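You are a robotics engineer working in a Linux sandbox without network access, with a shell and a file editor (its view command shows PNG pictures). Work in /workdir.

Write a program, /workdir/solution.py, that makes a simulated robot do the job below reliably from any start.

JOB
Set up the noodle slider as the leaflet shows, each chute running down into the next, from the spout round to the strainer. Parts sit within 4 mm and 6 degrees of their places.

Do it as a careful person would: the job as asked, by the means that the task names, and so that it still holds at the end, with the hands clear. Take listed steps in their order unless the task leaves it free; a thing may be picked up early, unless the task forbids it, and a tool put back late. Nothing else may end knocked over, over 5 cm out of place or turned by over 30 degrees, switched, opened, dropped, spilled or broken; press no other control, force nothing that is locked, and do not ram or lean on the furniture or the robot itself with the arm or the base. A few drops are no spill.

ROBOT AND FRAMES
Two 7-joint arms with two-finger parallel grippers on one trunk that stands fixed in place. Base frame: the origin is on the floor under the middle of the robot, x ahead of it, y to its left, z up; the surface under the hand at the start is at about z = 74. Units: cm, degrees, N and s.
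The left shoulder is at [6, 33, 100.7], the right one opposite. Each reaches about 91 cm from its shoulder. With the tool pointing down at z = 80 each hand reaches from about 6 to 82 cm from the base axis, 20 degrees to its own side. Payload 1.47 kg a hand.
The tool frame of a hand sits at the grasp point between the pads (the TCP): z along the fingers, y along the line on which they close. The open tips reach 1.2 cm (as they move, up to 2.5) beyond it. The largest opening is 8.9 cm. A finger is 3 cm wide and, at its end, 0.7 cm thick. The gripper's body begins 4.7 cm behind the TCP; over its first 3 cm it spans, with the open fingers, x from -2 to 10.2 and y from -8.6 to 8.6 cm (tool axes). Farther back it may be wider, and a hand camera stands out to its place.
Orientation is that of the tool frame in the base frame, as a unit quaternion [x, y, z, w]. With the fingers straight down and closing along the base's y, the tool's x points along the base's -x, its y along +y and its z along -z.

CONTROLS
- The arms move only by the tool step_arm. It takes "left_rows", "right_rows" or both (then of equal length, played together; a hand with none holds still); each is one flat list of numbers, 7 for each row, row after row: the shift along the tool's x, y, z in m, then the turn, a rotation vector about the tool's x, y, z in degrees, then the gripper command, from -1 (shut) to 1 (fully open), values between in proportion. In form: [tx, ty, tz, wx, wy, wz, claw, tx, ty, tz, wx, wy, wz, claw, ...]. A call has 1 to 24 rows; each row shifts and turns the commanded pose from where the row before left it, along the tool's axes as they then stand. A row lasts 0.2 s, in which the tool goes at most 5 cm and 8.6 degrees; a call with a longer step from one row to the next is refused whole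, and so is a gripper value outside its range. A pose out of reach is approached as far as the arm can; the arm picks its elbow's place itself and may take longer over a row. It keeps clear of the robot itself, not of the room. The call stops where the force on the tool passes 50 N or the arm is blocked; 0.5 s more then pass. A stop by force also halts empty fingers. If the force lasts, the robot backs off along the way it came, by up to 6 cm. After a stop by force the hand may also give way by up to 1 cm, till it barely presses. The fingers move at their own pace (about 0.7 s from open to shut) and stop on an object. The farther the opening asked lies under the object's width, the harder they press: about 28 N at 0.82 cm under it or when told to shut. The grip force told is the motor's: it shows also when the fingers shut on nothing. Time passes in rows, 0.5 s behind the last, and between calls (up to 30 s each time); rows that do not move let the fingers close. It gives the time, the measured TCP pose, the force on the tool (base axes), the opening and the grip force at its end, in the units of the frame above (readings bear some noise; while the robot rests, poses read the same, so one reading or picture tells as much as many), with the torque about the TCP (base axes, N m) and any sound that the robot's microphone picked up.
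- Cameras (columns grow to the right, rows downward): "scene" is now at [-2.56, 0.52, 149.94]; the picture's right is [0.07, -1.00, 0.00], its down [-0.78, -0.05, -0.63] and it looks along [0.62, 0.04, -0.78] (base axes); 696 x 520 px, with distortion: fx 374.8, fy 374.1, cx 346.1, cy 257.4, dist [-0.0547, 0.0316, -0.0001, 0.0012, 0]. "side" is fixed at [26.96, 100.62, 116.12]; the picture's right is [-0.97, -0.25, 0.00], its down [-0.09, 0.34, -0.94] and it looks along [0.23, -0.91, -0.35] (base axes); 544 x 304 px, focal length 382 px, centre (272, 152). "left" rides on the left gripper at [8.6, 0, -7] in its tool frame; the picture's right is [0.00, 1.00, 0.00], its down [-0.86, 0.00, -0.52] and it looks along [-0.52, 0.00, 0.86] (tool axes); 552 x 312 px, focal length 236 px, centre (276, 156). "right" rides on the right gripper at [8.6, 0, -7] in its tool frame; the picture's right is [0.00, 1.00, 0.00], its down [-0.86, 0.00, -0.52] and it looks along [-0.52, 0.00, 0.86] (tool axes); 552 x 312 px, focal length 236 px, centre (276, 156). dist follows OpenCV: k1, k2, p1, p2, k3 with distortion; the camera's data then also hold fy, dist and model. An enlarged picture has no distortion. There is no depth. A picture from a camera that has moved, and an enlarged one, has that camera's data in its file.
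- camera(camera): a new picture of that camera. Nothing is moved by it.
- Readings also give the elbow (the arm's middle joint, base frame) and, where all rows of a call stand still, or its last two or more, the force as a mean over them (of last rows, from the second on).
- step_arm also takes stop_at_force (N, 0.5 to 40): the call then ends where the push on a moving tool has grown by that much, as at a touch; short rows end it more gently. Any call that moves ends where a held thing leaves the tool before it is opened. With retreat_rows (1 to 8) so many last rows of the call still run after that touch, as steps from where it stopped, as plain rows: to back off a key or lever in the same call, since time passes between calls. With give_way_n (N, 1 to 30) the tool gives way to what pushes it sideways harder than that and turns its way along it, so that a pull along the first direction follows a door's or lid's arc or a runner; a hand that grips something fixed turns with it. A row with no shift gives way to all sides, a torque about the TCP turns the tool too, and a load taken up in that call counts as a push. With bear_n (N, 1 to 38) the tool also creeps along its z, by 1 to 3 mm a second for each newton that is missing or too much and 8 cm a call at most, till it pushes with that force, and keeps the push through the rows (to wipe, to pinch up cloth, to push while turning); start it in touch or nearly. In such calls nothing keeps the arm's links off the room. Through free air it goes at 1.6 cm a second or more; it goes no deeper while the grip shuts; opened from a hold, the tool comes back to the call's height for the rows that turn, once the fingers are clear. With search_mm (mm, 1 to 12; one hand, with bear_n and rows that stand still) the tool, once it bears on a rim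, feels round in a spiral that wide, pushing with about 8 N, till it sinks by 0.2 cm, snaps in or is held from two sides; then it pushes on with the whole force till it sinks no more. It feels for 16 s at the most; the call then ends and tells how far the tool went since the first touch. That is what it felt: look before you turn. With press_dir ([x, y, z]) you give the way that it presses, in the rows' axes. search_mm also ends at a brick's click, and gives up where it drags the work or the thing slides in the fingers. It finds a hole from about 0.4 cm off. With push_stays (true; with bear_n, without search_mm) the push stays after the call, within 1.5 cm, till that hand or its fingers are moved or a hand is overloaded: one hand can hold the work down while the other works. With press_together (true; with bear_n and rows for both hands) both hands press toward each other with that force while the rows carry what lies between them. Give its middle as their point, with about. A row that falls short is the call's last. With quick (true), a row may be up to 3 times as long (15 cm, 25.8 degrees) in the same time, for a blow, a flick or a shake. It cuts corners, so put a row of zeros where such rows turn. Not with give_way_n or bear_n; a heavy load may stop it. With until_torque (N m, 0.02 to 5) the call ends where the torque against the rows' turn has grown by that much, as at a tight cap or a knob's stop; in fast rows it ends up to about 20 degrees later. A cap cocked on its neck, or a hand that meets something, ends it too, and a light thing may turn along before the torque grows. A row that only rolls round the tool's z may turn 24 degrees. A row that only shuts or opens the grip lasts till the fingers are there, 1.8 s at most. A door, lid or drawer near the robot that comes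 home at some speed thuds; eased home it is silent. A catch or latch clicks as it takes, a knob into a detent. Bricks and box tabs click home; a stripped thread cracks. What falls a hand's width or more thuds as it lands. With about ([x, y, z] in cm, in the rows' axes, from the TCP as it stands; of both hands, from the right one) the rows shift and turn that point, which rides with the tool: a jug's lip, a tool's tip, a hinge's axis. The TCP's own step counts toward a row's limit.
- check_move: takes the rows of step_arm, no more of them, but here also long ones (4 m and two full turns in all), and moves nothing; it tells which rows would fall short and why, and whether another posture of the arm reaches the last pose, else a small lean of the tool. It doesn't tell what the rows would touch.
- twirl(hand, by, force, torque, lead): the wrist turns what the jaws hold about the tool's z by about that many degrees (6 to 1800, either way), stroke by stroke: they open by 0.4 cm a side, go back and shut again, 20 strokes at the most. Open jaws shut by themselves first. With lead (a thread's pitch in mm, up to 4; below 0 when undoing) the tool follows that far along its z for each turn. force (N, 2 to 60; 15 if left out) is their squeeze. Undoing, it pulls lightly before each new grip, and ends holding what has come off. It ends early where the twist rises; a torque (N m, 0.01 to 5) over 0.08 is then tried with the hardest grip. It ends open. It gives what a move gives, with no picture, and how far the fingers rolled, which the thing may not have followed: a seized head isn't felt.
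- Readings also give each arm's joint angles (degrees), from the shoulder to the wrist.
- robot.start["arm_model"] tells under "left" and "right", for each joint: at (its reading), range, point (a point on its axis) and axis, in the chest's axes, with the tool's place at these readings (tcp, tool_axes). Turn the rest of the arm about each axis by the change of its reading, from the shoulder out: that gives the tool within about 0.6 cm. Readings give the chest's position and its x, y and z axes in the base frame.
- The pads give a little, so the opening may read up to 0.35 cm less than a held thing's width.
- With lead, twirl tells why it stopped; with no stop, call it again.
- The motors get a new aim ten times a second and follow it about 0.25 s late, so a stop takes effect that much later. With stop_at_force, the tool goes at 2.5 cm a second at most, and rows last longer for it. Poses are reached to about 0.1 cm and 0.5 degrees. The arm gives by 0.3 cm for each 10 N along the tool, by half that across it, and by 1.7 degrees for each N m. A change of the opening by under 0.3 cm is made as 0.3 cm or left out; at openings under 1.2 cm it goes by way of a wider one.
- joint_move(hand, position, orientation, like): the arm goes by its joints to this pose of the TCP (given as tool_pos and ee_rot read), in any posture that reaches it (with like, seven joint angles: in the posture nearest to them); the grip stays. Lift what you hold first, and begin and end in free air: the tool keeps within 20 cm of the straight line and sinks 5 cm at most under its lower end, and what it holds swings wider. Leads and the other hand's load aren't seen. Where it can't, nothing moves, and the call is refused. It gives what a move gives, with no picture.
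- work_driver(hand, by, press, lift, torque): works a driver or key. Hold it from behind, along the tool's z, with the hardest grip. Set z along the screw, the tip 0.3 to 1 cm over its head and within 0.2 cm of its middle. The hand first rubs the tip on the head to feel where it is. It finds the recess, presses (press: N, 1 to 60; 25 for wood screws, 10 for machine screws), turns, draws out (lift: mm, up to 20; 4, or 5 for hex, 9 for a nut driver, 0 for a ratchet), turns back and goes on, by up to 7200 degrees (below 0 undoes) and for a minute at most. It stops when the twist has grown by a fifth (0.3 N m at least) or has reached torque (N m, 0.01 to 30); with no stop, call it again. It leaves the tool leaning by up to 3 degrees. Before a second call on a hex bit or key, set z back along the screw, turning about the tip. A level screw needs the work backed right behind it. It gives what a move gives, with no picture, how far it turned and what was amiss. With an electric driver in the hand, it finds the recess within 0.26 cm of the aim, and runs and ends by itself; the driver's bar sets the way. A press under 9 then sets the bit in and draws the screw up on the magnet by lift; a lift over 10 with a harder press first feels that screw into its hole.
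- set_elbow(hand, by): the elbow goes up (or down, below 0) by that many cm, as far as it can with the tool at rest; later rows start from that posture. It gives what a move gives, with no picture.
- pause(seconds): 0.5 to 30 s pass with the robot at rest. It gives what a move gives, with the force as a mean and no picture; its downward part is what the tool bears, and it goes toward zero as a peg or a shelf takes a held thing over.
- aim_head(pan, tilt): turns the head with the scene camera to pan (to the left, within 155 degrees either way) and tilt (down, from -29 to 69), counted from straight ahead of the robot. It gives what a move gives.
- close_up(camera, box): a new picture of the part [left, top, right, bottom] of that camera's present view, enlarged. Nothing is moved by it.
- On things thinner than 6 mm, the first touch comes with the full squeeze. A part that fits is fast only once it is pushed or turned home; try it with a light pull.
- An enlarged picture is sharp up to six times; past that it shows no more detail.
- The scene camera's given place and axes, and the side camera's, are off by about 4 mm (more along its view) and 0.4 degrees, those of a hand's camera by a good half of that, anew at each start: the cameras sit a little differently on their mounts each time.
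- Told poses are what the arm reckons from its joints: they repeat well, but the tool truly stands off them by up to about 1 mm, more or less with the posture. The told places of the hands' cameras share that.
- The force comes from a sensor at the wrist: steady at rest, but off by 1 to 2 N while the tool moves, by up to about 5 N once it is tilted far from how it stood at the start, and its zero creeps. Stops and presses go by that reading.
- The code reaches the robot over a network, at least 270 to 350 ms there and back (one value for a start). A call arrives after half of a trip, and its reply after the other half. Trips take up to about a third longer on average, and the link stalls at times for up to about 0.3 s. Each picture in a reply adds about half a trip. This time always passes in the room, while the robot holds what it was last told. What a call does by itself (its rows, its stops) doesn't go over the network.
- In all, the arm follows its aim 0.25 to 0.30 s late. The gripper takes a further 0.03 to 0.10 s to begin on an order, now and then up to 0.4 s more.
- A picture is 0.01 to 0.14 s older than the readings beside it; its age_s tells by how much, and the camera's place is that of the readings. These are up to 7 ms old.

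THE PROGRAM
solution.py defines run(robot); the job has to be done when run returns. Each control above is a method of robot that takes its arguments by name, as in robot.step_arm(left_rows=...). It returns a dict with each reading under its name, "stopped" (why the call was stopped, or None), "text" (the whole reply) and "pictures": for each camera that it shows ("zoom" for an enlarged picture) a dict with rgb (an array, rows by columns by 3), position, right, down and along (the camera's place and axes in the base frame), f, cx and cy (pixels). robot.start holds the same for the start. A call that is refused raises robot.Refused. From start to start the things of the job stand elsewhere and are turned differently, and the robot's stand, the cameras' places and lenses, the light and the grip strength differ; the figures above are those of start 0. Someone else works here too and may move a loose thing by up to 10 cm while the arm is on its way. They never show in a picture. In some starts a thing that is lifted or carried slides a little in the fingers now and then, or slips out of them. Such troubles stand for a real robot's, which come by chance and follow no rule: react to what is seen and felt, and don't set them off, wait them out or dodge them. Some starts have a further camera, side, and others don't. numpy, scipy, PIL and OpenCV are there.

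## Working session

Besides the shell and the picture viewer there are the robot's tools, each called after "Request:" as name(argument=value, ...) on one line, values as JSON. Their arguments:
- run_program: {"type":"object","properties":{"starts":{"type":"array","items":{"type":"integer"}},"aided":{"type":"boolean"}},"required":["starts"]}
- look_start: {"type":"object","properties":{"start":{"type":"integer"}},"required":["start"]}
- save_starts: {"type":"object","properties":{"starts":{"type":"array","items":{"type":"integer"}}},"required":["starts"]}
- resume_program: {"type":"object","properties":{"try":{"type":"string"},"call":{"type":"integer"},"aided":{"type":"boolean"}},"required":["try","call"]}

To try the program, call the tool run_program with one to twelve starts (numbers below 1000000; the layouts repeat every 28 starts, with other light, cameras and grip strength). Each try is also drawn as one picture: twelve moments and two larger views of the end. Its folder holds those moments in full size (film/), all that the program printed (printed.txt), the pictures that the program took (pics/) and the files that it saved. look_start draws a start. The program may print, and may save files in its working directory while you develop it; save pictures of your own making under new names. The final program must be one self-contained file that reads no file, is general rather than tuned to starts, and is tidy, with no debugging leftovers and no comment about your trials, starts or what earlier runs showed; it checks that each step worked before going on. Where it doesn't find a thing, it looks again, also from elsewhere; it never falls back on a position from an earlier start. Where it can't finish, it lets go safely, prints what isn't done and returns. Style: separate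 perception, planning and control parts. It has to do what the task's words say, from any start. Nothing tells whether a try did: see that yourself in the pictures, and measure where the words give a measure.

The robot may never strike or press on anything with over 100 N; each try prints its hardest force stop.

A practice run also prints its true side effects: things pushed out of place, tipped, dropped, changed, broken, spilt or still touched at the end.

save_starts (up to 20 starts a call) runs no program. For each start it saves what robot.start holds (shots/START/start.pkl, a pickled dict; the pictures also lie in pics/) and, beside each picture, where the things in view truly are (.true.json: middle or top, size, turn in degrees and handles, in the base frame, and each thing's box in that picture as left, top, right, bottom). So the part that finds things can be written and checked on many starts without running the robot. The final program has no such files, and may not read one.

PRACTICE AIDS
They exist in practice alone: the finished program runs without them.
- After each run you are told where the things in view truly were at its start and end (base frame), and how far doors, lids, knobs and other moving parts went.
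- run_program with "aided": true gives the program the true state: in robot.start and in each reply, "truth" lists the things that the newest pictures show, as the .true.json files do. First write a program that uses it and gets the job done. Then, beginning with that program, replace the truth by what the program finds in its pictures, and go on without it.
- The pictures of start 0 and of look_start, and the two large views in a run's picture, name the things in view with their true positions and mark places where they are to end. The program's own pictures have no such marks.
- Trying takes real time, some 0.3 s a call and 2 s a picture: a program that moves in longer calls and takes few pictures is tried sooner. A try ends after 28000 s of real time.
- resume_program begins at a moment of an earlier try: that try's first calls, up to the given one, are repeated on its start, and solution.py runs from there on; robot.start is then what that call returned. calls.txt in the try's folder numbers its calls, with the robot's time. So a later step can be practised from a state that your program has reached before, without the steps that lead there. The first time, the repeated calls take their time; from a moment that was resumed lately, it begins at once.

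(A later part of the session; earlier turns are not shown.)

```bash
cd /workdir && sed -n 1,30p runs/036_start34/detail.txt | cut -c1-200; sed -n 215,365p runs/036_start34/detail.txt | grep -v "poke\|hold v\|opening\|left at" | cut -c1-240
```

```text
   survey v 1 lost [] changed [('base', 46.0, 0.3, 76.5, -90, 0), ('carton', 79.3, -54.3, 78.7, 88, 0), ('leaflet', 78.1, 1.4, 87.1, -88, 0), ('pillar ho', 57.8, 35.5, 75.0, 92, 0), ('chute', 60.8, -2
('scene', array([ 0.03, -0.07, -0.76]), array([-0.26,  0.13,  0.12])) ('left', array([-0.05,  0.08,  0.04]), array([ 0.08, -0.13, -0.04])) ('right', array([ 0.06, -0.03,  0.04]), array([ 0.11, -0.08, 
   survey v 15 lost [] changed [('carton', 78.7, -54.7, 78.7, 88, 0), ('leaflet', 77.6, 1.0, 87.2, -88, 0), ('pillar ho', 57.4, 35.3, 75.0, 92, 0), ('chute', 60.2, -29.8, 76.5, -95, 0), ('chute', 62.2
== dipping cup call 44 t 104.7
   seat v [19, 20] q 0.74 f 0.68 s 0.37 c -1.00 d[ 0.13 -0.02  0.09] r[-0.   0.1  0.2]
   measure v [21] q 0.90 f 0.82 s 0.30 c 0.90 d[0.12 0.04 0.2 ] r[-0.1 -0.2 -0.1]
   plan right cost 0.0 gap 1.80 w 5.50 slant 0 set by right J [67 28 -1 95  1 56 92] model J7 92 elbow off 0
   measure v [22] q 0.86 f 0.82 s 0.27 c 0.86 d[ 0.   -0.03  0.  ] r[-0.   0.   0.9]
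   opening 0.00 -> 5.5 F [-0.7, -0.2, -0.1] call 55
   set in at [51.1  10.67 76.08] call 56
   hold v [23] q 0.84 f 0.71 s 0.25 c 0.84 d[ 0.01  0.03 -0.1 ] r[-0.   0.1 -0.7]
   hold v [24] q 0.55 f 0.36 s 0.21 c 0.55 d[ 0.   -0.   -0.01] r[-0.1 -0.  -0.2]
   poke False 0.78 aim [0. 0.] touch [0.22 2.27] <1.2 [-0.03  0.02 -0.1 ] a0.1 -0.1 5.0 -0.3
   hold v [25] q 0.50 f 0.30 s 0.19 c 0.50 d[-0.   -0.01  0.  ] r[-0.   0.1 -0.2]
   poke True 0.00 aim [ 0.   -0.05] touch [2.32 1.66] <1.2 [ 0.03 -0.06  0.04] a0.2 -0.4 -0.1 -0.4 0.5 5.0 8.2 11.3 5.2
   hold v [26] q 0.56 f 0.33 s 0.21 c 0.56 d[-0.04  0.   -0.02] r[-0.1  0.2 -0.5]
   opening 7.10 -> 7.07 F [-0.2, -0.5, 0.2] call 83
   left at J [49 35 -7 81  4 64 72] model J7 74 elbow off 1
   measure v [27] q 0.79 f 0.68 s 0.27 c 0.79 d[-0.01  0.08  0.06] r[0.1 0.2 0.3]
   SITS True [-0.    0.08  0.06] [0.1 0.2 0.3]
   survey v 28 lost [] changed []
== strainer call 93 t 196.7
   seat v [32, 33] q 0.90 f 0.90 s 0.50 c -1.00 d[-0.06  0.02 -0.06] r[ 0.  -0.1 -0.3]
   measure v [34] q 1.00 f 1.00 s 0.54 c 1.00 d[ 0.08 -0.01  0.14] r[ 0.  -0.  -0.5]
   plan right cost 0.3 gap 1.80 w 5.50 slant 12 set by right J [ 67  43  -1  75  14  56 -65] model J7 -65 elbow off 0
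   measure v [35] q 0.99 f 0.97 s 0.46 c 0.99 d[ 0.01 -0.03 -0.02] r[-0.2 -0.   0.4]
   opening 0.00 -> 5.5 F [-0.6, -0.4, -0.3] call 105
   set in at [39.08  3.17 76.04] call 106
   hold v [36] q 0.85 f 0.72 s 0.39 c 0.85 d[-0.01 -0.01 -0.1 ] r[-0.2 -0.  -0.2]
   hold v [37] q 0.59 f 0.48 s 0.25 c 0.59 d[-0.    0.   -0.02] r[0.1 0.1 0.3]
   measure v [171, 172] q 0.60 f 0.45 s 0.24 c 0.60 d[-0.03  0.04  0.05] r[ 0.2  0.1 -0.2]
   SITS True [-0.02  0.01  0.05] [ 0.2  0.1 -0.2]
   survey v 173 lost [] changed []
== short pillar call 826 t 1555.7
   seat v [177, 178] q 0.66 f 0.50 s 0.42 c -1.00 d[-0.02  0.04 -0.03] r[-0. -0.  0.]
   measure v [179, 180] q 0.08 f 0.05 s 0.03 c 0.03 d[-0.15 -0.37  0.01] r[ 0.1  0.  -5.4]
   !! call 835 the short pillar isn't where it should be
   survey v 181 lost [] changed [('short pil', 55.4, 40.5, 79.7, 110, 0)]
== short pillar call 843 t 1591.4
   seat v [185, 186] q 0.80 f 0.51 s 0.62 c -1.00 d[ 0.02 -0.03 -0.03] r[ 0. -0. -0.]
   measure v [187, 188] q 0.71 f 0.58 s 0.28 c 0.71 d[-0.11 -0.09 -0.05] r[-0.2 -0.1 -1.7]
   plan left cost 1.1 gap 1.23 w 2.20 slant 12 set by left J [ 12  17 -17 107  -5  64 -51] model J7 -48 elbow off 2
   measure v [189, 190] q 0.56 f 0.48 s 0.18 c 0.56 d[-0.02  0.03  0.04] r[0.3 0.2 0.8]
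   set in at [ 47.45 -10.92  74.6 ] call 859
   measure v [197, 198] q 0.66 f 0.55 s 0.25 c 0.66 d[-0.03 -0.02 -0.  ] r[-0.1  0.1 -0.7]
   SITS True [-0.02 -0.01 -0.  ] [-0.1  0.1 -0.7]
   survey v 199 lost [] changed []
== chute on the shortest pillar call 893 t 1684.4
   seat v [203, 204] q 0.68 f 0.63 s 0.33 c -1.00 d[-0.03 -0.01  0.02] r[0. 0. 0.]
   measure v [205, 206] q 0.98 f 0.93 s 0.65 c 0.98 d[ 0.07 -0.05  0.01] r[-0.3  0.1 -0.2]
   plan right cost 0.0 gap 1.80 w 4.20 slant 0 set by right J [ 32  24 -32 108  16  52  89] model J7 100 elbow off 5
   measure v [207, 208] q 0.98 f 0.92 s 0.61 c 0.98 d[-0.01 -0.01  0.01] r[-0.1  0.   0. ]
   set in at [39.04 -5.32 79.08] call 910
   measure v [215, 216] q 0.93 f 0.87 s 0.58 c 0.93 d[0.03 0.02 0.  ] r[0.5 0.1 0.4]
   SITS True [0.03 0.   0.  ] [0.5 0.1 0.4]
   survey v 217 lost [] changed []
== chute on the short pillar call 948 t 1790.5
   seat v [221, 222] q 0.59 f 0.51 s 0.24 c -1.00 d[0.13 0.09 0.18] r[ 0.1 -0.  -0.1]
   measure v [223, 224] q 0.97 f 0.90 s 0.60 c 0.97 d[-0.02  0.07  0.07] r[ 0.1 -0.1 -0.2]
   plan right cost 0.0 gap 1.80 w 4.20 slant 0 set by right J [ 10   2  -3 134   0  43 -43] model J7 -43 elbow off 0
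   measure v [225, 226] q 0.98 f 0.94 s 0.62 c 0.98 d[ 0.01 -0.03 -0.  ] r[-0.1  0.1  0. ]
   set in at [ 47.56 -10.83  83.58] call 962
   measure v [235, 236] q 0.89 f 0.77 s 0.45 c 0.89 d[ 0.    0.02 -0.02] r[ 0.1 -0.1  0. ]
   SITS True [ 0.    0.02 -0.02] [ 0.1 -0.1  0. ]
   survey v 237 lost [] changed []
== chute on the tall pillar call 1007 t 1885.9
   seat v [241, 242] q 0.79 f 0.77 s 0.33 c -1.00 d[0.11 0.09 0.08] r[-0.  -0.  -0.1]
   measure v [243, 244] q 0.98 f 0.95 s 0.49 c 0.98 d[0.08 0.03 0.04] r[ 0.2 -0.  -0.1]
   plan right cost 1.4 gap 0.82 w 4.20 slant 0 set by right J [ 27  38   0  82   0  60 -60] model J7 -60 elbow off 0
   measure v [245, 246] q 0.97 f 0.90 s 0.49 c 0.97 d[-0.02 -0.06 -0.01] r[-0.  0. -0.]
   set in at [53.06 -2.36 88.09] call 1021
   measure v [253, 254] q 0.84 f 0.62 s 0.51 c 0.84 d[ 0.04  0.05 -0.03] r[0.2 0.  0. ]
   SITS True [ 0.04  0.04 -0.03] [0.2 0.  0. ]
   survey v 255 lost [] changed []
== chute on the tallest pillar call 1055 t 1966.3
   seat v [259, 260] q 0.42 f 0.42 s 0.19 c -1.00 d[-0.07  0.09 -0.28] r[-0.  -0.1 -0.3]
   measure v [261, 262] q 0.97 f 0.89 s 0.67 c 0.97 d[-0.07 -0.02 -0.  ] r[-0.1 -0.  -0.1]
   plan left cost 0.3 gap 1.80 w 4.20 slant 12 set by left J [ 54  48  25  74 -21  51   4] model J7 -8 elbow off 5
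   measure v [263, 264] q 1.00 f 1.00 s 0.67 c 1.00 d[-0.04  0.02 -0.02] r[ 0.  -0.   0.1]
   set in at [44.48  3.11 92.41] call 1070
   measure v [271, 272] q 0.90 f 0.73 s 0.52 c 0.90 d[-0.02 -0.07 -0.01] r[-0.  -0.2  0.2]
   SITS True [-0.02 -0.07 -0.01] [-0.  -0.2  0.2]
   survey v 273 lost [] changed []
== riser pipe call 1103 t 2049.4
   seat v [277, 278] q 0.89 f 0.78 s 0.46 c -1.00 d[0.06 0.01 0.07] r[-0.1  0.  -0.3]
   measure v [279, 280] q 0.23 f 0.19 s 0.10 c 0.18 d[-0.55  0.04 -0.02] r[ 0.  -0.2 -1.2]
   !! call 1111 the riser pipe isn't where it should be
   survey v 281 lost [] changed [('riser pip', 52.0, 45.5, 84.3, 5, 0)]
== riser pipe call 1119 t 2078.3
   seat v [285, 286] q 0.88 f 0.85 s 0.45 c -1.00 d[-0.02  0.02 -0.09] r[-0.  -0.   0.1]
   measure v [287, 288] q 0.23 f 0.19 s 0.09 c 0.15 d[ 0.07 -0.36 -0.04] r[ 0.1 -0.1 17.8]
   !! call 1127 the riser pipe isn't where it should be
   survey v 289 lost ['riser pipe'] changed []
   traces of riser pipe [[78.9, 69.6, 81.5]]
   locate v [297] LOST
     last fit v [297] q 0.17 f 0.12 s 0.08 c 0.17 d[ 0.09 -0.06  0.11] r[3.4 8.3 1.8]
   locate v [298, 299, 300] LOST
     last fit v [298, 299, 300] q 0.33 f 0.15 s 0.20 c 0.30 d[ 0.53  0.41 -0.46] r[2.3 2.8 4.4]
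   locate v [301, 302, 303] LOST
     last fit v [301, 302, 303] q 0.34 f 0.14 s 0.21 c 0.28 d[ 1.3   0.29 -1.01] r[4.7 4.7 7.5]
   locate v [304, 305, 306] LOST
     last fit v [304, 305, 306] q 0.66 f 0.00 s 0.48 c 0.00 d[-0.08  0.02  0.02] r[ 0.1 -0.1  0.3]
   locate v [307, 308, 309] LOST
     last fit v [307, 308, 309] q 0.49 f 0.39 s 0.29 c 0.49 d[ 0.01  0.01 -0.04] r[ 0.7  0.3 -0.7]
   elbow by 2.6 J [  2 -44  16 164  18  39 -13] model J7 0 elbow off 6
   locate v [310, 311, 312] LOST
     last fit v [310, 311, 312] q 0.66 f 0.04 s 0.51 c 0.09 d[-0.34 -0.03 -0.9 ] r[ 3.4  2.7 -1.4]
   locate v [313, 314, 315] LOST
     last fit v [313, 314, 315] q 0.38 f 0.27 s 0.12 c 0.00 d[-0.11 -0.36  0.14] r[-0.1  0.2 -0.1]
   locate v [316, 317, 318] LOST
     last fit v [316, 317, 318] q 0.22 f 0.15 s 0.06 c 0.08 d[0.32 0.04 0.21] r[-0.1 -0.3 -0. ]
   locate v [319, 320, 321] LOST
     last fit v [319, 320, 321] q 0.00 f 0.00 s 0.00 c 0.00 d[0. 0. 0.] r[0. 0. 0.]
   locate v [322, 323, 324] LOST
     last fit v [322, 323, 324] q 0.30 f 0.14 s 0.17 c 0.28 d[0.05 0.45 0.15] r[ 3.1 -0.1 -0.7]
   locate v [325, 326, 327] LOST
     last fit v [325, 326, 327] q 0.36 f 0.13 s 0.24 c 0.27 d[0.04 0.11 0.11] r[ 4.6 -1.3 -2. ]
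   locate v [328, 329, 330] LOST
     last fit v [328, 329, 330] q 0.29 f 0.17 s 0.19 c 0.29 d[-0.09 -0.14 -0.18] r[-7.6  2.8  1.8]
== riser pipe call 1251 t 2457.5
   !! call 1251 the part is nowhere to be seen
   survey v 331 lost ['riser pipe'] changed []
   traces of riser pipe [[77.9, 70.0, 81.6]]
   locate v [339] LOST
     last fit v [339] q 0.16 f 0.10 s 0.08 c 0.16 d[ 0.05 -0.08  0.  ] r[-1.4 -1.   1. ]
   locate v [340, 341, 342] LOST
     last fit v [340, 341, 342] q 0.38 f 0.16 s 0.23 c 0.32 d[ 1.61  0.74 -1.52] r[-7.2 -4.  -8.8]
   locate v [343, 344, 345] LOST
     last fit v [343, 344, 345] q 0.36 f 0.15 s 0.24 c 0.29 d[ 0.39 -0.06 -0.29] r[-0.5  0.1 -0.7]
   locate v [346, 347, 348] LOST
     last fit v [346, 347, 348] q 0.64 f 0.20 s 0.45 c 0.40 d[ 0.05  0.01 -0.04] r[0.2 0.1 0.2]
   locate v [349, 350, 351] ('riser pip', 92.0, 64.1, 75.5, 168, 81)
     last fit v [349, 350, 351] q 0.74 f 0.32 s 0.49 c 0.64 d[ 0.62  0.03 -0.32] r[ 1.6 -0.8  2.8]
== riser pipe call 1304 t 2602.1
   !! call 1304 no grasp takes the part to its place
   survey v 352 lost [] changed []
== riser pipe call 1309 t 2604.5
   !! call 1309 no grasp takes the part to its place
   survey v 356 lost [] changed []
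== riser pipe call 1314 t 2609.1
   !! call 1314 no grasp takes the part to its place
```

```bash
cd /workdir && sed -n 680,692p runs/036_start34/calls.txt | cut -c1-400; cat debug_tail.py | head -80; cat dbg_a.py
```

```text
680 1297.2 s step_arm
681 1300.9 s step_arm
682 1301.3 s close_up
683 1302.0 s close_up
684 1304.0 s step_arm
685 1306.6 s step_arm
686 1308.1 s step_arm
687 1310.2 s step_arm
688 1315.0 s step_arm
689 1316.7 s joint_move
690 1318.1 s aim_head
691 1318.5 s close_up
692 1319.0 s close_up


# ---- debug hooks (practice only)
import pickle as _pk, time as _tm, traceback as _tb
np.set_printoptions(precision=2, suppress=True, linewidth=200)
_LOG = []
def _wrap(cls, name, after):
    old = getattr(cls, name)
    def new(self, *a, **k):
        r = old(self, *a, **k); after(self, r, *a, **k); return r
    setattr(cls, name, new)
_N = [0]
def _saw(self, view, camera, box=None):
    _N[0] += 1; view.number = _N[0]
    cv2.imwrite(f"v{_N[0]:03d}.png", np.ascontiguousarray(view.rgb[:, :, ::-1]).astype(np.uint8))
    _LOG.append(("view", _N[0], camera, view.focal, view.middle, view.pose, view.tone, self.errors[camera].copy()))
_wrap(Eyes, "view", _saw)
_run = run
def run(robot):
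    t = _tm.time()
    try:
        _run(robot)
    except Exception:
        print(_tb.format_exc()[-350:]); _tb.print_exc(file=open("trace.txt", "w"))
    _pk.dump(_LOG, open("log.pkl", "wb"))
    print("real", round(_tm.time() - t), "cpu", round(_tm.process_time()))
_SHAPES = {"base": BASE, "holder": HOLDER, "leaflet": LEAFLET, "carton": CARTON, "riser": RISER, "cup": CUP, "strainer": STRAINER, "pump": PUMP, "chute": CHUTE, "spout": SPOUT, **{f"p{k}": p for k, p in enumerate(PILLARS)}}
def _name(shape):
    for n, k in _SHAPES.items():
        if k.shape is shape: return n
    return round(float(np.abs(shape.corners[:, 1]).min() * 2), 1)
_fit_pose = fit_pose
_last = [None]
def fit_pose(views, shape, guess, spread, others=(), axes=None):
    fit = _fit_pose(views, shape, guess, spread, others, axes)
    fit.record = dict(views=[v.number for v in views], shape=_name(shape), guess=guess, spread=spread, others=[(_name(s), p) for s, p in others],
                      screens=[[(_name(s), p) for s, p in v.screens] for v in views], axes=axes, pose=fit.pose, quality=fit.quality, support=fit.support, firmness=fit.firmness, stage=_stage[-1])
    _LOG.append(("fit", fit.record)); _last[0] = fit
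    return fit
_credit = credit
def credit(views, shape, fit, others):
    c = _credit(views, shape, fit, others); _last[0] = fit; fit.record["credit"] = c
    return c
_stage = [""]
_out = open("detail.txt", "w")
def _say(*a):
    print(*a, file=_out, flush=True)
def _staged(cls, name):
    old = getattr(cls, name)
    def new(self, *a, **k):
        _stage.append(name)
        try: return old(self, *a, **k)
        finally: _stage.pop()
    setattr(cls, name, new)
def _before(cls, name, first):
    old = getattr(cls, name)
    def new(self, *a, **k):
        first(self, *a, **k); return old(self, *a, **k)
    setattr(cls, name, new)
_init = Trouble.__init__
def _trouble(self, text):
    _say("   !! call", _calls[0], text); _init(self, text)
Trouble.__init__ = _trouble
def _delta(a, b): return "d%s r%s" % (b[:3, 3] - a[:3, 3], rotation_vector(b @ invert(a)).round(1))
def _fitline(tag):
    f = _last[0]; r = f.record
    _say("  ", tag, "v", r["views"], "q %.2f f %.2f s %.2f c %.2f" % (f.quality, f.firmness, f.support, r.get("credit", -1)), _delta(r["guess"], f.pose))
_calls = [0]
def _called(self, reply, control, **k):
    _calls[0] += 1
    if reply.get("stopped"): _say("   stop at call", _calls[0], reply["stopped"][:110])
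    for line in reply["text"].split("\n"):
        if "out of reach" in line or "sound" in line or "heard" in line: _say("   NOTE call", _calls[0], line[:200])
    if control == "joint_move" and abs(reply[k["hand"] + "_joint angles"][2]) > 8: _say("   jump call", _calls[0], _posture(_job[0].arms[k["hand"]]))
    if control == "set_elbow": _say("   elbow by %.1f" % k["by"], _posture(_job[0].arms[k["hand"]]))
    if "truth" in reply: _LOG.append(("truth", _calls[0], reply["truth"]))
    if _calls[0] % 100 == 0: _pk.dump(_LOG, open("log.pkl", "wb"))
_wrap(Link, "call", _called)
_job = [None]
_wrap(Job, "__init__", lambda self, r, robot: _job.__setitem__(0, self))
_old_update = Scene.update
def _show(t): return (t.name[:9], *np.round(t.centre, 1).tolist(), round(heading(t.pose[:, 0])), round(tilt_of(t.pose)))
def _update(self, views):
    before = {t: t.pose for t in self.fixtures + self.parts}
    _old_update(self, views)
    _say("   survey v", views[0].number, "lost", [t.name for t in before if t.lost], "changed", [_show(t) for t in before if t.pose is not before[t]])
Scene.update = _update
_wrap(Scene, "review", lambda self, r, thing, views: thing.lost and _fitline("review lost " + thing.name))
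_wrap(Scene, "traces_of", lambda self, r, part, views: _say("   traces of", part.name, np.round(r, 1).tolist()))
_wrap(Scene, "locate", lambda self, r, part, views: (_say("   locate v", [v.number for v in views], "LOST" if part.lost else _show(part)), _fitline("  last fit")))
def _cal(self, r):
    _say(*[(c, e[:3, 3], rotation_vector(e)) for c, e in self.eyes.errors.items()], self.scene.base.pose[:3, 3], heading(self.scene.base.pose[:, 0]))
_wrap(Job, "calibrate", _cal)
_before(Job, "mount", lambda self, step: _say("==", step.name, "call", _calls[0], "t", self.link.readings["clock"]))
_before(Job, "put_down", lambda self, arm: _say("   PUT DOWN call", _calls[0]))
_before(Job, "hand_over", lambda self, arm, step: _say("   HANDOVER call", _calls[0]))
_before(Job, "set_in", lambda self, arm, goal: _say("   set in at", goal[:3, 3], "call", _calls[0]))
_wrap(Planner, "handover", lambda self, h, side, g: h and self.thing.held_by and _say("   meeting", apply(h.pose, self.thing.kind.shape.centre), "cost %.1f" % h.cost, "slants %.0f %.0f" % (180 - tilt_of(h.pose @ g.pose), 180 - tilt_of(h.pose @ h.grasp.pose)), "lean %.0f" % (180 - tilt_of(h.grasp.pose))))
_wrap(Scene, "measure", lambda self, r, *a, **k: _fitline("measure"))
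_wrap(Scene, "measure_hold", lambda self, r, kind, views, tool, hold: (_fitline("hold"), r is not None and (distance_between(r, hold) > 0.4 or angle_between(r, hold) > 4) and _say("   HOLD MOVED", _delta(hold, r))))
_wrap(Scene, "measure_seat", lambda self, r, *a, **k: _fitline("seat"))
_wrap(Job, "approach", lambda self, t, *a: _say("   plan", t.side, "cost %.1f gap %.2f w %.2f slant %.0f" % (t.cost, t.room[0], t.grasp.width, 180 - tilt_of(t.tool)), "set by", self.plan.setting.side, _posture(self.arms[t.side])))
def _posture(arm):
    p = postures(arm.side, arm.pose)
    return "J %s model J7 %.0f elbow off %.0f" % (np.round(arm.link.readings[arm.side + "_joint angles"]).astype(int), p.joints[0, 6], np.linalg.norm(p.links[0, 0] - arm.link.readings[arm.side + "_elbow"]))
_wrap(Job, "let_go", lambda self, r, arm: _say("   left at", _posture(arm)))
_wrap(Arm, "set_opening", lambda self, r, o: _say("   opening %.2f ->" % o, self.width, "F", self.link.readings[self.side + "_contact_force"], "call", _calls[0]))
_wrap(Arm, "feel", lambda self, r, goal, **k: r and _say("   feel", r, _delta(goal, self.pose), "F", self.link.readings[self.side + "_contact_force"], "M", self.link.readings[self.side + "_moment"]))
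_trace = []
_wrap(Arm, "lower_into", lambda self, r, tool: (_trace.clear(), _trace.extend([(self.pose @ self.hold - tool @ self.hold)[:3, 3], "a%.1f" % angle_between(self.pose, tool), round(self.upward_force, 1)])))
_aim = [0]
_wrap(SeatSearch, "aim", lambda self, r: _aim.__setitem__(0, r))
_wrap(Arm, "slide", lambda self, r, *a, **k: _trace.append(round(float(self.upward_force), 1)))
_wrap(Arm, "poke", lambda self, r, tool, most: _say("   poke", r[0] == 0, "%.2f" % r[0], "aim", _aim[0], "touch", r[1], "<%.1f" % most, *_trace))
def _sits(self, r, step, pose):
    if _stage[-1] != "find":
        place = step.kind.nearest(self.place_of(step) @ step.sags[0], pose)
        _say("   SITS", r, apply(pose, step.kind.shape.centre) - apply(place, step.kind.shape.centre), rotation_vector(pose @ invert(place)).round(1))
_wrap(Scene, "sits_right", _sits)
for _n in ("review", "find", "locate", "measure", "measure_hold", "measure_seat"): _staged(Scene, _n)
_staged(Job, "calibrate")
```

```bash
cd /workdir && cat src/20_models.py src/25_parts.py
```

```text
# --------------------------------------------------------------- part models

WOOD, BEECH, BLUE, GREEN, PALE, RED, YELLOW, GREY, WHITE, DARK, TEAL = range(11)

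PEG_LENGTH = 1.3
PEG_HALF = 0.59
HOLE_HALF = 0.625
PLATE_TOP = 2.0
RIM_HEIGHT = 0.75
PILLAR_LENGTHS = (5.6, 10.1, 14.6, 19.1)
RISER_LENGTH = 20.6
PUMP_HEIGHT = 4.0
CHUTE_LEVEL = 3.86
CHUTE_SLOPE = np.degrees(np.arctan(1 / 8))

# Places on the base, in its own frame: x along its long side, the tank towards -x and -y.
CUP_SEAT = shift(-10.6, 5.65, PLATE_TOP)
STRAINER_SEAT = shift(-3.1, -6.35, PLATE_TOP)
PUMP_SEAT = shift(-10.6, -6.35, PLATE_TOP)
HOLDER_HOLES = [shift(x, 0, 2) for x in np.linspace(-10.8, 10.8, 5)]
PILLAR_HOLES = [shift(4.0, 0.65) @ turn(Z, 90 * k) @ shift(1.5, -7.0, PLATE_TOP) for k in range(4)]


def hole_mark(pose):
    return moved(squared([(HOLE_HALF, 0), (HOLE_HALF, 0.003)], DARK), pose)


def socket(half, height, colour):
    return squared([(HOLE_HALF, 1.4), (HOLE_HALF, 0), (half, 0), (half, height)], colour)


def base_shape():
    floor, top = PLATE_TOP, RIM_HEIGHT
    ring = lathe([(2.6, 0), (2.6, top), (2.3, top), (2.3, 0)], WHITE, closed=True)
    frame = squared([(2.55, 0), (2.55, top), (2.25, top), (2.25, 0)], WHITE, closed=True)
    tank = loft([rectangle(7.8, 3.9, floor), rectangle(7.8, 3.9, 5.2), rectangle(7.5, 3.6, 5.2),
                 rectangle(7.5, 3.6, floor)], BLUE, closed=True)
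    return Shape([block((-15, -10.65, 0), (15, 10.65, floor), BLUE), moved(tank, shift(-6.9, -6.35)),
                  moved(ring, CUP_SEAT), moved(ring, STRAINER_SEAT), moved(frame, PUMP_SEAT),
                  *map(hole_mark, PILLAR_HOLES)])


def rod_shape(length, radius, colour, nodes=0):
    """A round rod with a square peg on each end and, as a bamboo pillar, pale nodes."""
    profile, colours = [(radius, PEG_LENGTH)], []
    for k in range(nodes):
        z = PEG_LENGTH + (k + 0.5) * (length - 2 * PEG_LENGTH) / nodes
        profile += [(radius, z - 0.14), (radius + 0.05, z), (radius, z + 0.14)]
        colours += [colour, PALE, PALE]
    body = lathe(profile + [(radius, length - PEG_LENGTH)], colours + [colour])
    peg = [(PEG_HALF - 0.14, 0), (PEG_HALF, 0.24), (PEG_HALF, PEG_LENGTH)]
    return Shape([body, squared(peg, colour), squared([(h, length - z) for h, z in peg], colour)])


def chute_shape():
    """Its socket stands on the origin; the trough runs down towards +x and is closed at -x."""
    end, inner, outer = 7.7, 1.8, 2.1

    def section(corners):
        return [[(x, r * np.cos(a), CHUTE_LEVEL - x / 8 - 0.975 * r * np.sin(a)) for x, r in corners]
                for a in np.linspace(0, np.pi, 15)]

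    trough = loft(section([(-end, inner), (end, inner), (end, outer), (-end, outer)]), [PALE, GREEN, GREEN, GREEN])
    wall = loft(np.swapaxes(section([(-end, inner), (0.3 - end, inner)]), 0, 1), GREEN)
    return Shape([trough, wall, socket(1.19, 1.85, GREEN)])


def spout_shape():
    """Its socket stands on the origin and its nozzle at +x."""
    span, level = 7.6, 3.25
    quarter = np.linspace(0, 90, 5)
    rising = [shift(z=2.2)] + [shift(0.75, 0, level - 0.75) @ turn(Y, a) @ shift(-0.75) for a in quarter]
    falling = [shift(span - 1.1, 0, level - 1.1) @ turn(Y, 90 + a) @ shift(-1.1) for a in quarter]
    path = rising + falling + [shift(span, 0, 1.2) @ turn(Y, 180)]
    tube = loft([apply(pose, circle(0.71, 0, 16)) for pose in path], WHITE)
    nozzle = moved(lathe([(0.91, 0), (0.91, 1.2)], WHITE), shift(span))
    shape = Shape([tube, nozzle, socket(1.11, 2.2, WHITE)])
    shape.hulls[:1] = [tube[0][:6 * 16], tube[0][5 * 16:7 * 16], tube[0][6 * 16:]]
    return shape


def bowl_shape(height, colour):
    """A cup or strainer: straight up to its waist, flaring from there to the rim, which is eased inside."""
    foot, waist, rim, wall = 2.24, 0.8, 2.8, 0.31
    eased = [(rim - wall + r, height - z) for r, z in ((0.02, 0), (0.005, 0.008), (-0.005, 0.024))]
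    return Shape([lathe([(foot, 0), (foot, waist), (rim, height), *eased, (foot - wall, waist), (foot - wall, 0.33)], colour)])


def pump_shape():
    return Shape([squared([(2.2, 0), (2.2, PUMP_HEIGHT), (HOLE_HALF, PUMP_HEIGHT), (HOLE_HALF, 2.6)], GREY)])


def holder_shape():
    return Shape([block((-13, -3.6, 0), (13, 3.6, 2), BEECH), *map(hole_mark, HOLDER_HOLES)])


def leaflet_shape():
    """A card that leans back on its stand; its lower edge lies along x, the stand at +y."""
    return Shape([loft([[(x, 0, 0), (x, 19.3, 0), (x, 14.9, 26.4)] for x in (-21, 21)], WHITE)])


def carton_shape():
    return Shape([block((-17, -11.5, 0), (17, 11.5, 9.5), TEAL)])


def finger_reach(opening):
    """How far the finger tips lie beyond the TCP; they swing on a parallel linkage."""
    return np.sqrt(5.5 ** 2 - (opening / 2 - 0.9) ** 2) - 3.0


def finger_boxes(opening):
    """The fingers and their links as (low, high) corners in the tool frame."""
    tip, inner = finger_reach(opening), opening / 2
    one = np.array([[(-1.55, inner, tip - 4.0), (1.55, inner + 0.7, tip)],
                    [(-0.8, inner + 0.7, tip - 4.0), (0.8, inner + 1.4, tip - 0.85)],
                    [(-1.3, inner + 0.3, tip - 6.6), (1.3, inner + 2.6, tip - 4.0)],
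                    [(-0.7, inner + 2.0, -8.5), (0.7, 5.0 + 0.42 * opening, tip - 5.2)]])
    return np.concatenate([one, np.sort(one * (1, -1, 1), axis=1)])


HAND_BOXES = np.array([[(-2.4, -5.4, -8.0), (2.6, 5.4, -4.5)], [(-3.6, -5.3, -15.0), (3.6, 5.3, -8.0)],
                       [(-5.7, -1.9, -12.2), (-3.0, 1.9, -7.8)], [(-3.8, -5.2, -18.0), (3.8, 5.2, -15.0)],
                       [(7.2, -1.5, -10.0), (11.0, 1.5, -6.0)], [(3.6, -0.7, -13.0), (8.0, 0.7, -8.6)]])


@cache
def finger_shape(opening):
    return Shape([block(low, high, DARK) for low, high in finger_boxes(opening)])


HAND_SHAPE = Shape([block(low, high, DARK) for low, high in (*HAND_BOXES, [(-5, -5, -30), (5, 5, -18)])])
LIMB_SHAPE = Shape([lathe([(6, -9), (10, -4), (10, 27), (6, 35)], DARK)])      # with the berth that the robot gives it


def hand_bodies(tool, opening):
    return [(finger_shape(round(opening, 1)), tool), (HAND_SHAPE, tool)]



DOWN = make_pose(rotation=np.diag([-1.0, 1.0, -1.0]))
LEANS = (0, 12, -12, 24, -24, 36, -36, 48, -48)


@dataclass(eq=False)
class Grasp:
    pose: np.ndarray      # the tool in the part's frame
    width: float          # of the part between the pads
    cost: float = 0.0
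    family: tuple = None  # the same for grasps that differ only by a symmetry of the part


def grasps_at(point, width, depth, headings, period=360, leans=LEANS, cost=0.0):
    """Grasps from above whose finger tips pass the point by depth, leaning about the closing line.
    A lean towards the camera's side costs extra, since the part is then seen edge-on."""
    back = shift(z=depth - finger_reach(width))
    return [Grasp(shift(*point) @ turn(Z, yaw) @ turn(Y, lean) @ DOWN @ back, width,
                  cost + (lean < -15) + (lean < -30), (point, yaw % period, lean)) for yaw in headings for lean in leans]


def pinches_in(frames, width, depth, cost=0.0):
    """Grasps that come down a frame's z and close along its y; the fingers' foremost corner passes its origin by depth."""
    poses = [(turn(Z, yaw) @ turn(Y, lean) @ DOWN @ shift(z=depth - finger_reach(width) - 1.55 * abs(np.sin(np.radians(lean)))), lean)
             for yaw in (0, 180) for lean in (0, 15, -15, 30, -30)]
    return [Grasp(frame @ pose, width, cost + abs(lean) / 20) for frame in frames for pose, lean in poses]


def frames_round(z, step, roll=0):
    """Frames on the axis of a part that face out to all sides; unrolled, their x lies along the axis."""
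    return [shift(z=z) @ turn(Z, yaw) @ turn(Y, 90) @ turn(Z, roll) for yaw in np.arange(0, 360, step)]


@dataclass(eq=False)
class Kind:
    shape: Shape
    turns: int = 1                                    # how often it repeats in a turn about its z
    headings: range = (0,)                            # the turns in which it is searched for
    lookalikes: tuple = (0,)                          # turns about its middle that look much the same
    grasps: list = field(default_factory=list)        # with which it can be mounted
    pinches: list = field(default_factory=list)       # with which it can be picked up however it lies
    marks: list = field(default_factory=list)         # (point, radius): where its pose shows best
    entry: float = PEG_LENGTH                         # how high it is held up where it misses its seat
    play: float = 0.17                                # how far off it may come down and still go in
    twists: tuple = (0,)                              # the turns in which it is tried on its seat
    credible: float = 0.5                             # the least credit at which it counts as found

    @property
    def lift(self):
        """How high it is carried off its place, and over its seat."""
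        return self.entry + 2.5

    def symmetries(self):
        return [turn(Z, 360 * k / self.turns) for k in range(self.turns)]

    def nearest(self, pose, other):
        """Of the poses that are the same as this one by symmetry, the nearest to the other."""
        return min((pose @ symmetry for symmetry in self.symmetries()), key=lambda same: angle_between(same, other))

    def alike(self, pose):
        return [self.shape.turned(pose, turn(Z, angle)) for angle in self.lookalikes]


def rod_kind(length, radius, colour, nodes=0):
    grasps = [grasp for hold, cost in ([(1.3, 0)] if length > 7 else [(1.0, 0), (0.6, 2)]) for grasp in
              grasps_at((0, 0, length - PEG_LENGTH - hold), 2 * radius, hold, np.arange(0, 360, 22.5), 90, cost=cost)]
    end = min(length / 7, 2)
    pinches = [pinch for z in np.linspace(end, length - end, int(length / 2.2) + 3)
               for pinch in pinches_in(frames_round(z, 7.5), 2 * radius, radius - 0.42, abs(z / length - 0.35) * 4 + 4 * (z > length - 3.9))]
    if length < 7:
        pinches += pinches_in(frames_round(length / 2, 15, 90), length, 0.6, 5)
    marks = [((0, 0, length - 1.5), 2.6), ((0, 0, 1.5), 2.6)] if length > 7 else [((0, 0, length / 2), 3.6)]
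    return Kind(rod_shape(length, radius, colour, nodes), 4, (0,), (0, 30, 60), grasps, pinches, marks, twists=(0, 4, -4))


def bowl_kind(height, colour, hold, girth):
    """girth is its width a little over the waist."""
    grasps = grasps_at((0, 0, height), 5.5, hold, range(0, 360, 15), 15)
    from_below = [shift(z=1.3) @ turn(Z, yaw) @ turn(Y, 180) for yaw in range(0, 180, 15)]
    pinches = pinches_in(from_below + frames_round(1.3, 15), girth, 0.9) + pinches_in(frames_round(height / 2, 15, 90), height, -0.8, 3)
    return Kind(bowl_shape(height, colour), 24, (0,), (0,), grasps, pinches, [((0, 0, height / 2), 4.6)], 0.42, 0.1)


def pump_kind():
    ends = [shift(z=2) @ turn(Z, yaw) @ turn(Y, side) for yaw in (0, 90) for side in (0, 180)]
    pinches = pinches_in(ends + frames_round(2, 90), 4.4, -0.2) + pinches_in(frames_round(2, 90, 90), 4.0, -0.2)
    return Kind(pump_shape(), 4, range(0, 90, 15), (0,), grasps_at((0, 0, PUMP_HEIGHT - 0.8), 4.4, 0.6, range(0, 360, 90), 90),
                pinches, [((0, 0, 2.5), 4.4)], RIM_HEIGHT, 0.08)


def chute_kind():
    """It is picked up across the trough from above, below or an end, by one wall, by its socket or by its closed end."""
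    rims = [shift(z=CHUTE_LEVEL) @ turn(Y, CHUTE_SLOPE) @ shift(x) for x in (-5, -2.5, 2.5, 5)]
    walls = [rim @ turn(X, -11 * side) @ shift(y=1.95 * side) for rim in rims for side in (1, -1)]
    pinches = (pinches_in(rims, 4.2, 1.5) + pinches_in([rim @ turn(Y, 180) for rim in rims], 4.14, -0.4, 1.0) +
               pinches_in(walls, 0.33, 0.4, 1.5) + pinches_in(frames_round(-0.55, 90)[1::2], 2.38, 0.1) +
               pinches_in([turn(Z, yaw) @ turn(Y, 180) for yaw in (0, 90)], 2.38, 1.15) +
               pinches_in([rims[0] @ shift(-1.8, 0, -1.02) @ turn(X, side) for side in (90, -90)], 2.05, 0.8, 1.5) +
               pinches_in([rims[k] @ shift(2.7 * end, 0, -0.8) @ turn(Y, 90 * end) for k, end in ((0, -1), (-1, 1))], 4.2, 2.5, 1.0))
    return Kind(chute_shape(), 1, range(0, 360, 15), (0, 180), grasps_at((0, 0, CHUTE_LEVEL), 4.2, 1.6, (0, 180)),
                pinches, [((-4.2, 0, 3.8), 4.6), ((4.2, 0, 2.8), 4.6)])


def spout_kind():
    """It is picked up by its tube."""
    grasps = grasps_at((0, 0, 1.7), 2.22, 0.9, (0, 180)) + grasps_at((0, 0, 2.2), 2.22, 0.5, (0, 180), leans=(24, -24, 36, -36))
    pinches = pinches_in([shift(4.3, 0, 3.25) @ turn(X, roll) for roll in range(-100, 101, 10)], 1.42, 0.45)
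    return Kind(spout_shape(), 1, range(0, 360, 15), (0, 180), grasps, pinches, [((0.6, 0, 2), 3.2), ((6.6, 0, 2), 3.2)])


BASE = Kind(base_shape(), 1, range(0, 360, 10), (0, 180))
HOLDER = Kind(holder_shape(), 2, range(0, 180, 10), credible=0.3)
LEAFLET = Kind(leaflet_shape(), 1, range(-140, -39, 5))
CARTON = Kind(carton_shape(), 2, range(0, 180, 10), credible=0.4)
PILLARS = [rod_kind(length, 1.1, GREEN, k + 1) for k, length in enumerate(PILLAR_LENGTHS)]
RISER = rod_kind(RISER_LENGTH, 0.95, WHITE)
RODS = [*PILLARS, RISER]
CUP, STRAINER = bowl_kind(5.42, RED, 1.6, 4.9), bowl_kind(3.02, YELLOW, 0.75, 5.3)
PUMP, CHUTE, SPOUT = pump_kind(), chute_kind(), spout_kind()


@dataclass(eq=False)
class Thing:
    name: str
    kind: Kind
    pose: np.ndarray = None       # as last seen
    step: "Step" = None           # the step by which it is mounted
    lost: bool = True
    astray: bool = False          # it is lost and may well have fallen over
    held_by: "Arm" = None

    @property
    def body(self):
        return self.kind.shape, self.pose

    @property
    def centre(self):
        return apply(self.pose, self.kind.shape.centre)

    @property
    def stands(self):
        return not (self.astray or self.held_by) and tilt_of(self.pose) < 3


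@dataclass(eq=False)
class Step:
    name: str
    kind: Kind
    seat: np.ndarray              # the part's place on its carrier
    carrier: "Step" = None        # None stands for the base
    sags: tuple = (np.eye(4),)    # how its own weight may tip it in the play of the pegs; best the first way

    @property
    def place(self):
        """The part's place on the base."""
        return self.seat if self.carrier is None else self.carrier.place @ self.seat


def leaflet_steps():
    """Cup, strainer and pump, the pillars, the chutes from the lowest up, the riser, the spout."""
    sunk = shift(z=-PEG_LENGTH)
    pump = Step("pump", PUMP, PUMP_SEAT)
    pillars = [Step(f"{size} pillar", kind, hole @ sunk)
               for size, kind, hole in zip(("shortest", "short", "tall", "tallest"), PILLARS, PILLAR_HOLES)]
    chutes = [Step(f"chute on the {pillar.name}", CHUTE, shift(z=length) @ sunk @ turn(Z, 180), pillar)
              for pillar, length in zip(pillars, PILLAR_LENGTHS)]
    riser = Step("riser pipe", RISER, shift(z=PUMP_HEIGHT) @ sunk, pump)
    spout = Step("spout", SPOUT, shift(z=RISER_LENGTH) @ sunk, riser,
                 tuple(shift(0.7, y, 0.08) @ turn(Y, 5) @ turn(X, -3 * y) for y in (0, 0.6, -0.6)))
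    return [Step("dipping cup", CUP, CUP_SEAT), Step("strainer", STRAINER, STRAINER_SEAT), pump,
            pillars[0], *pillars[:0:-1], *chutes, riser, spout]
```

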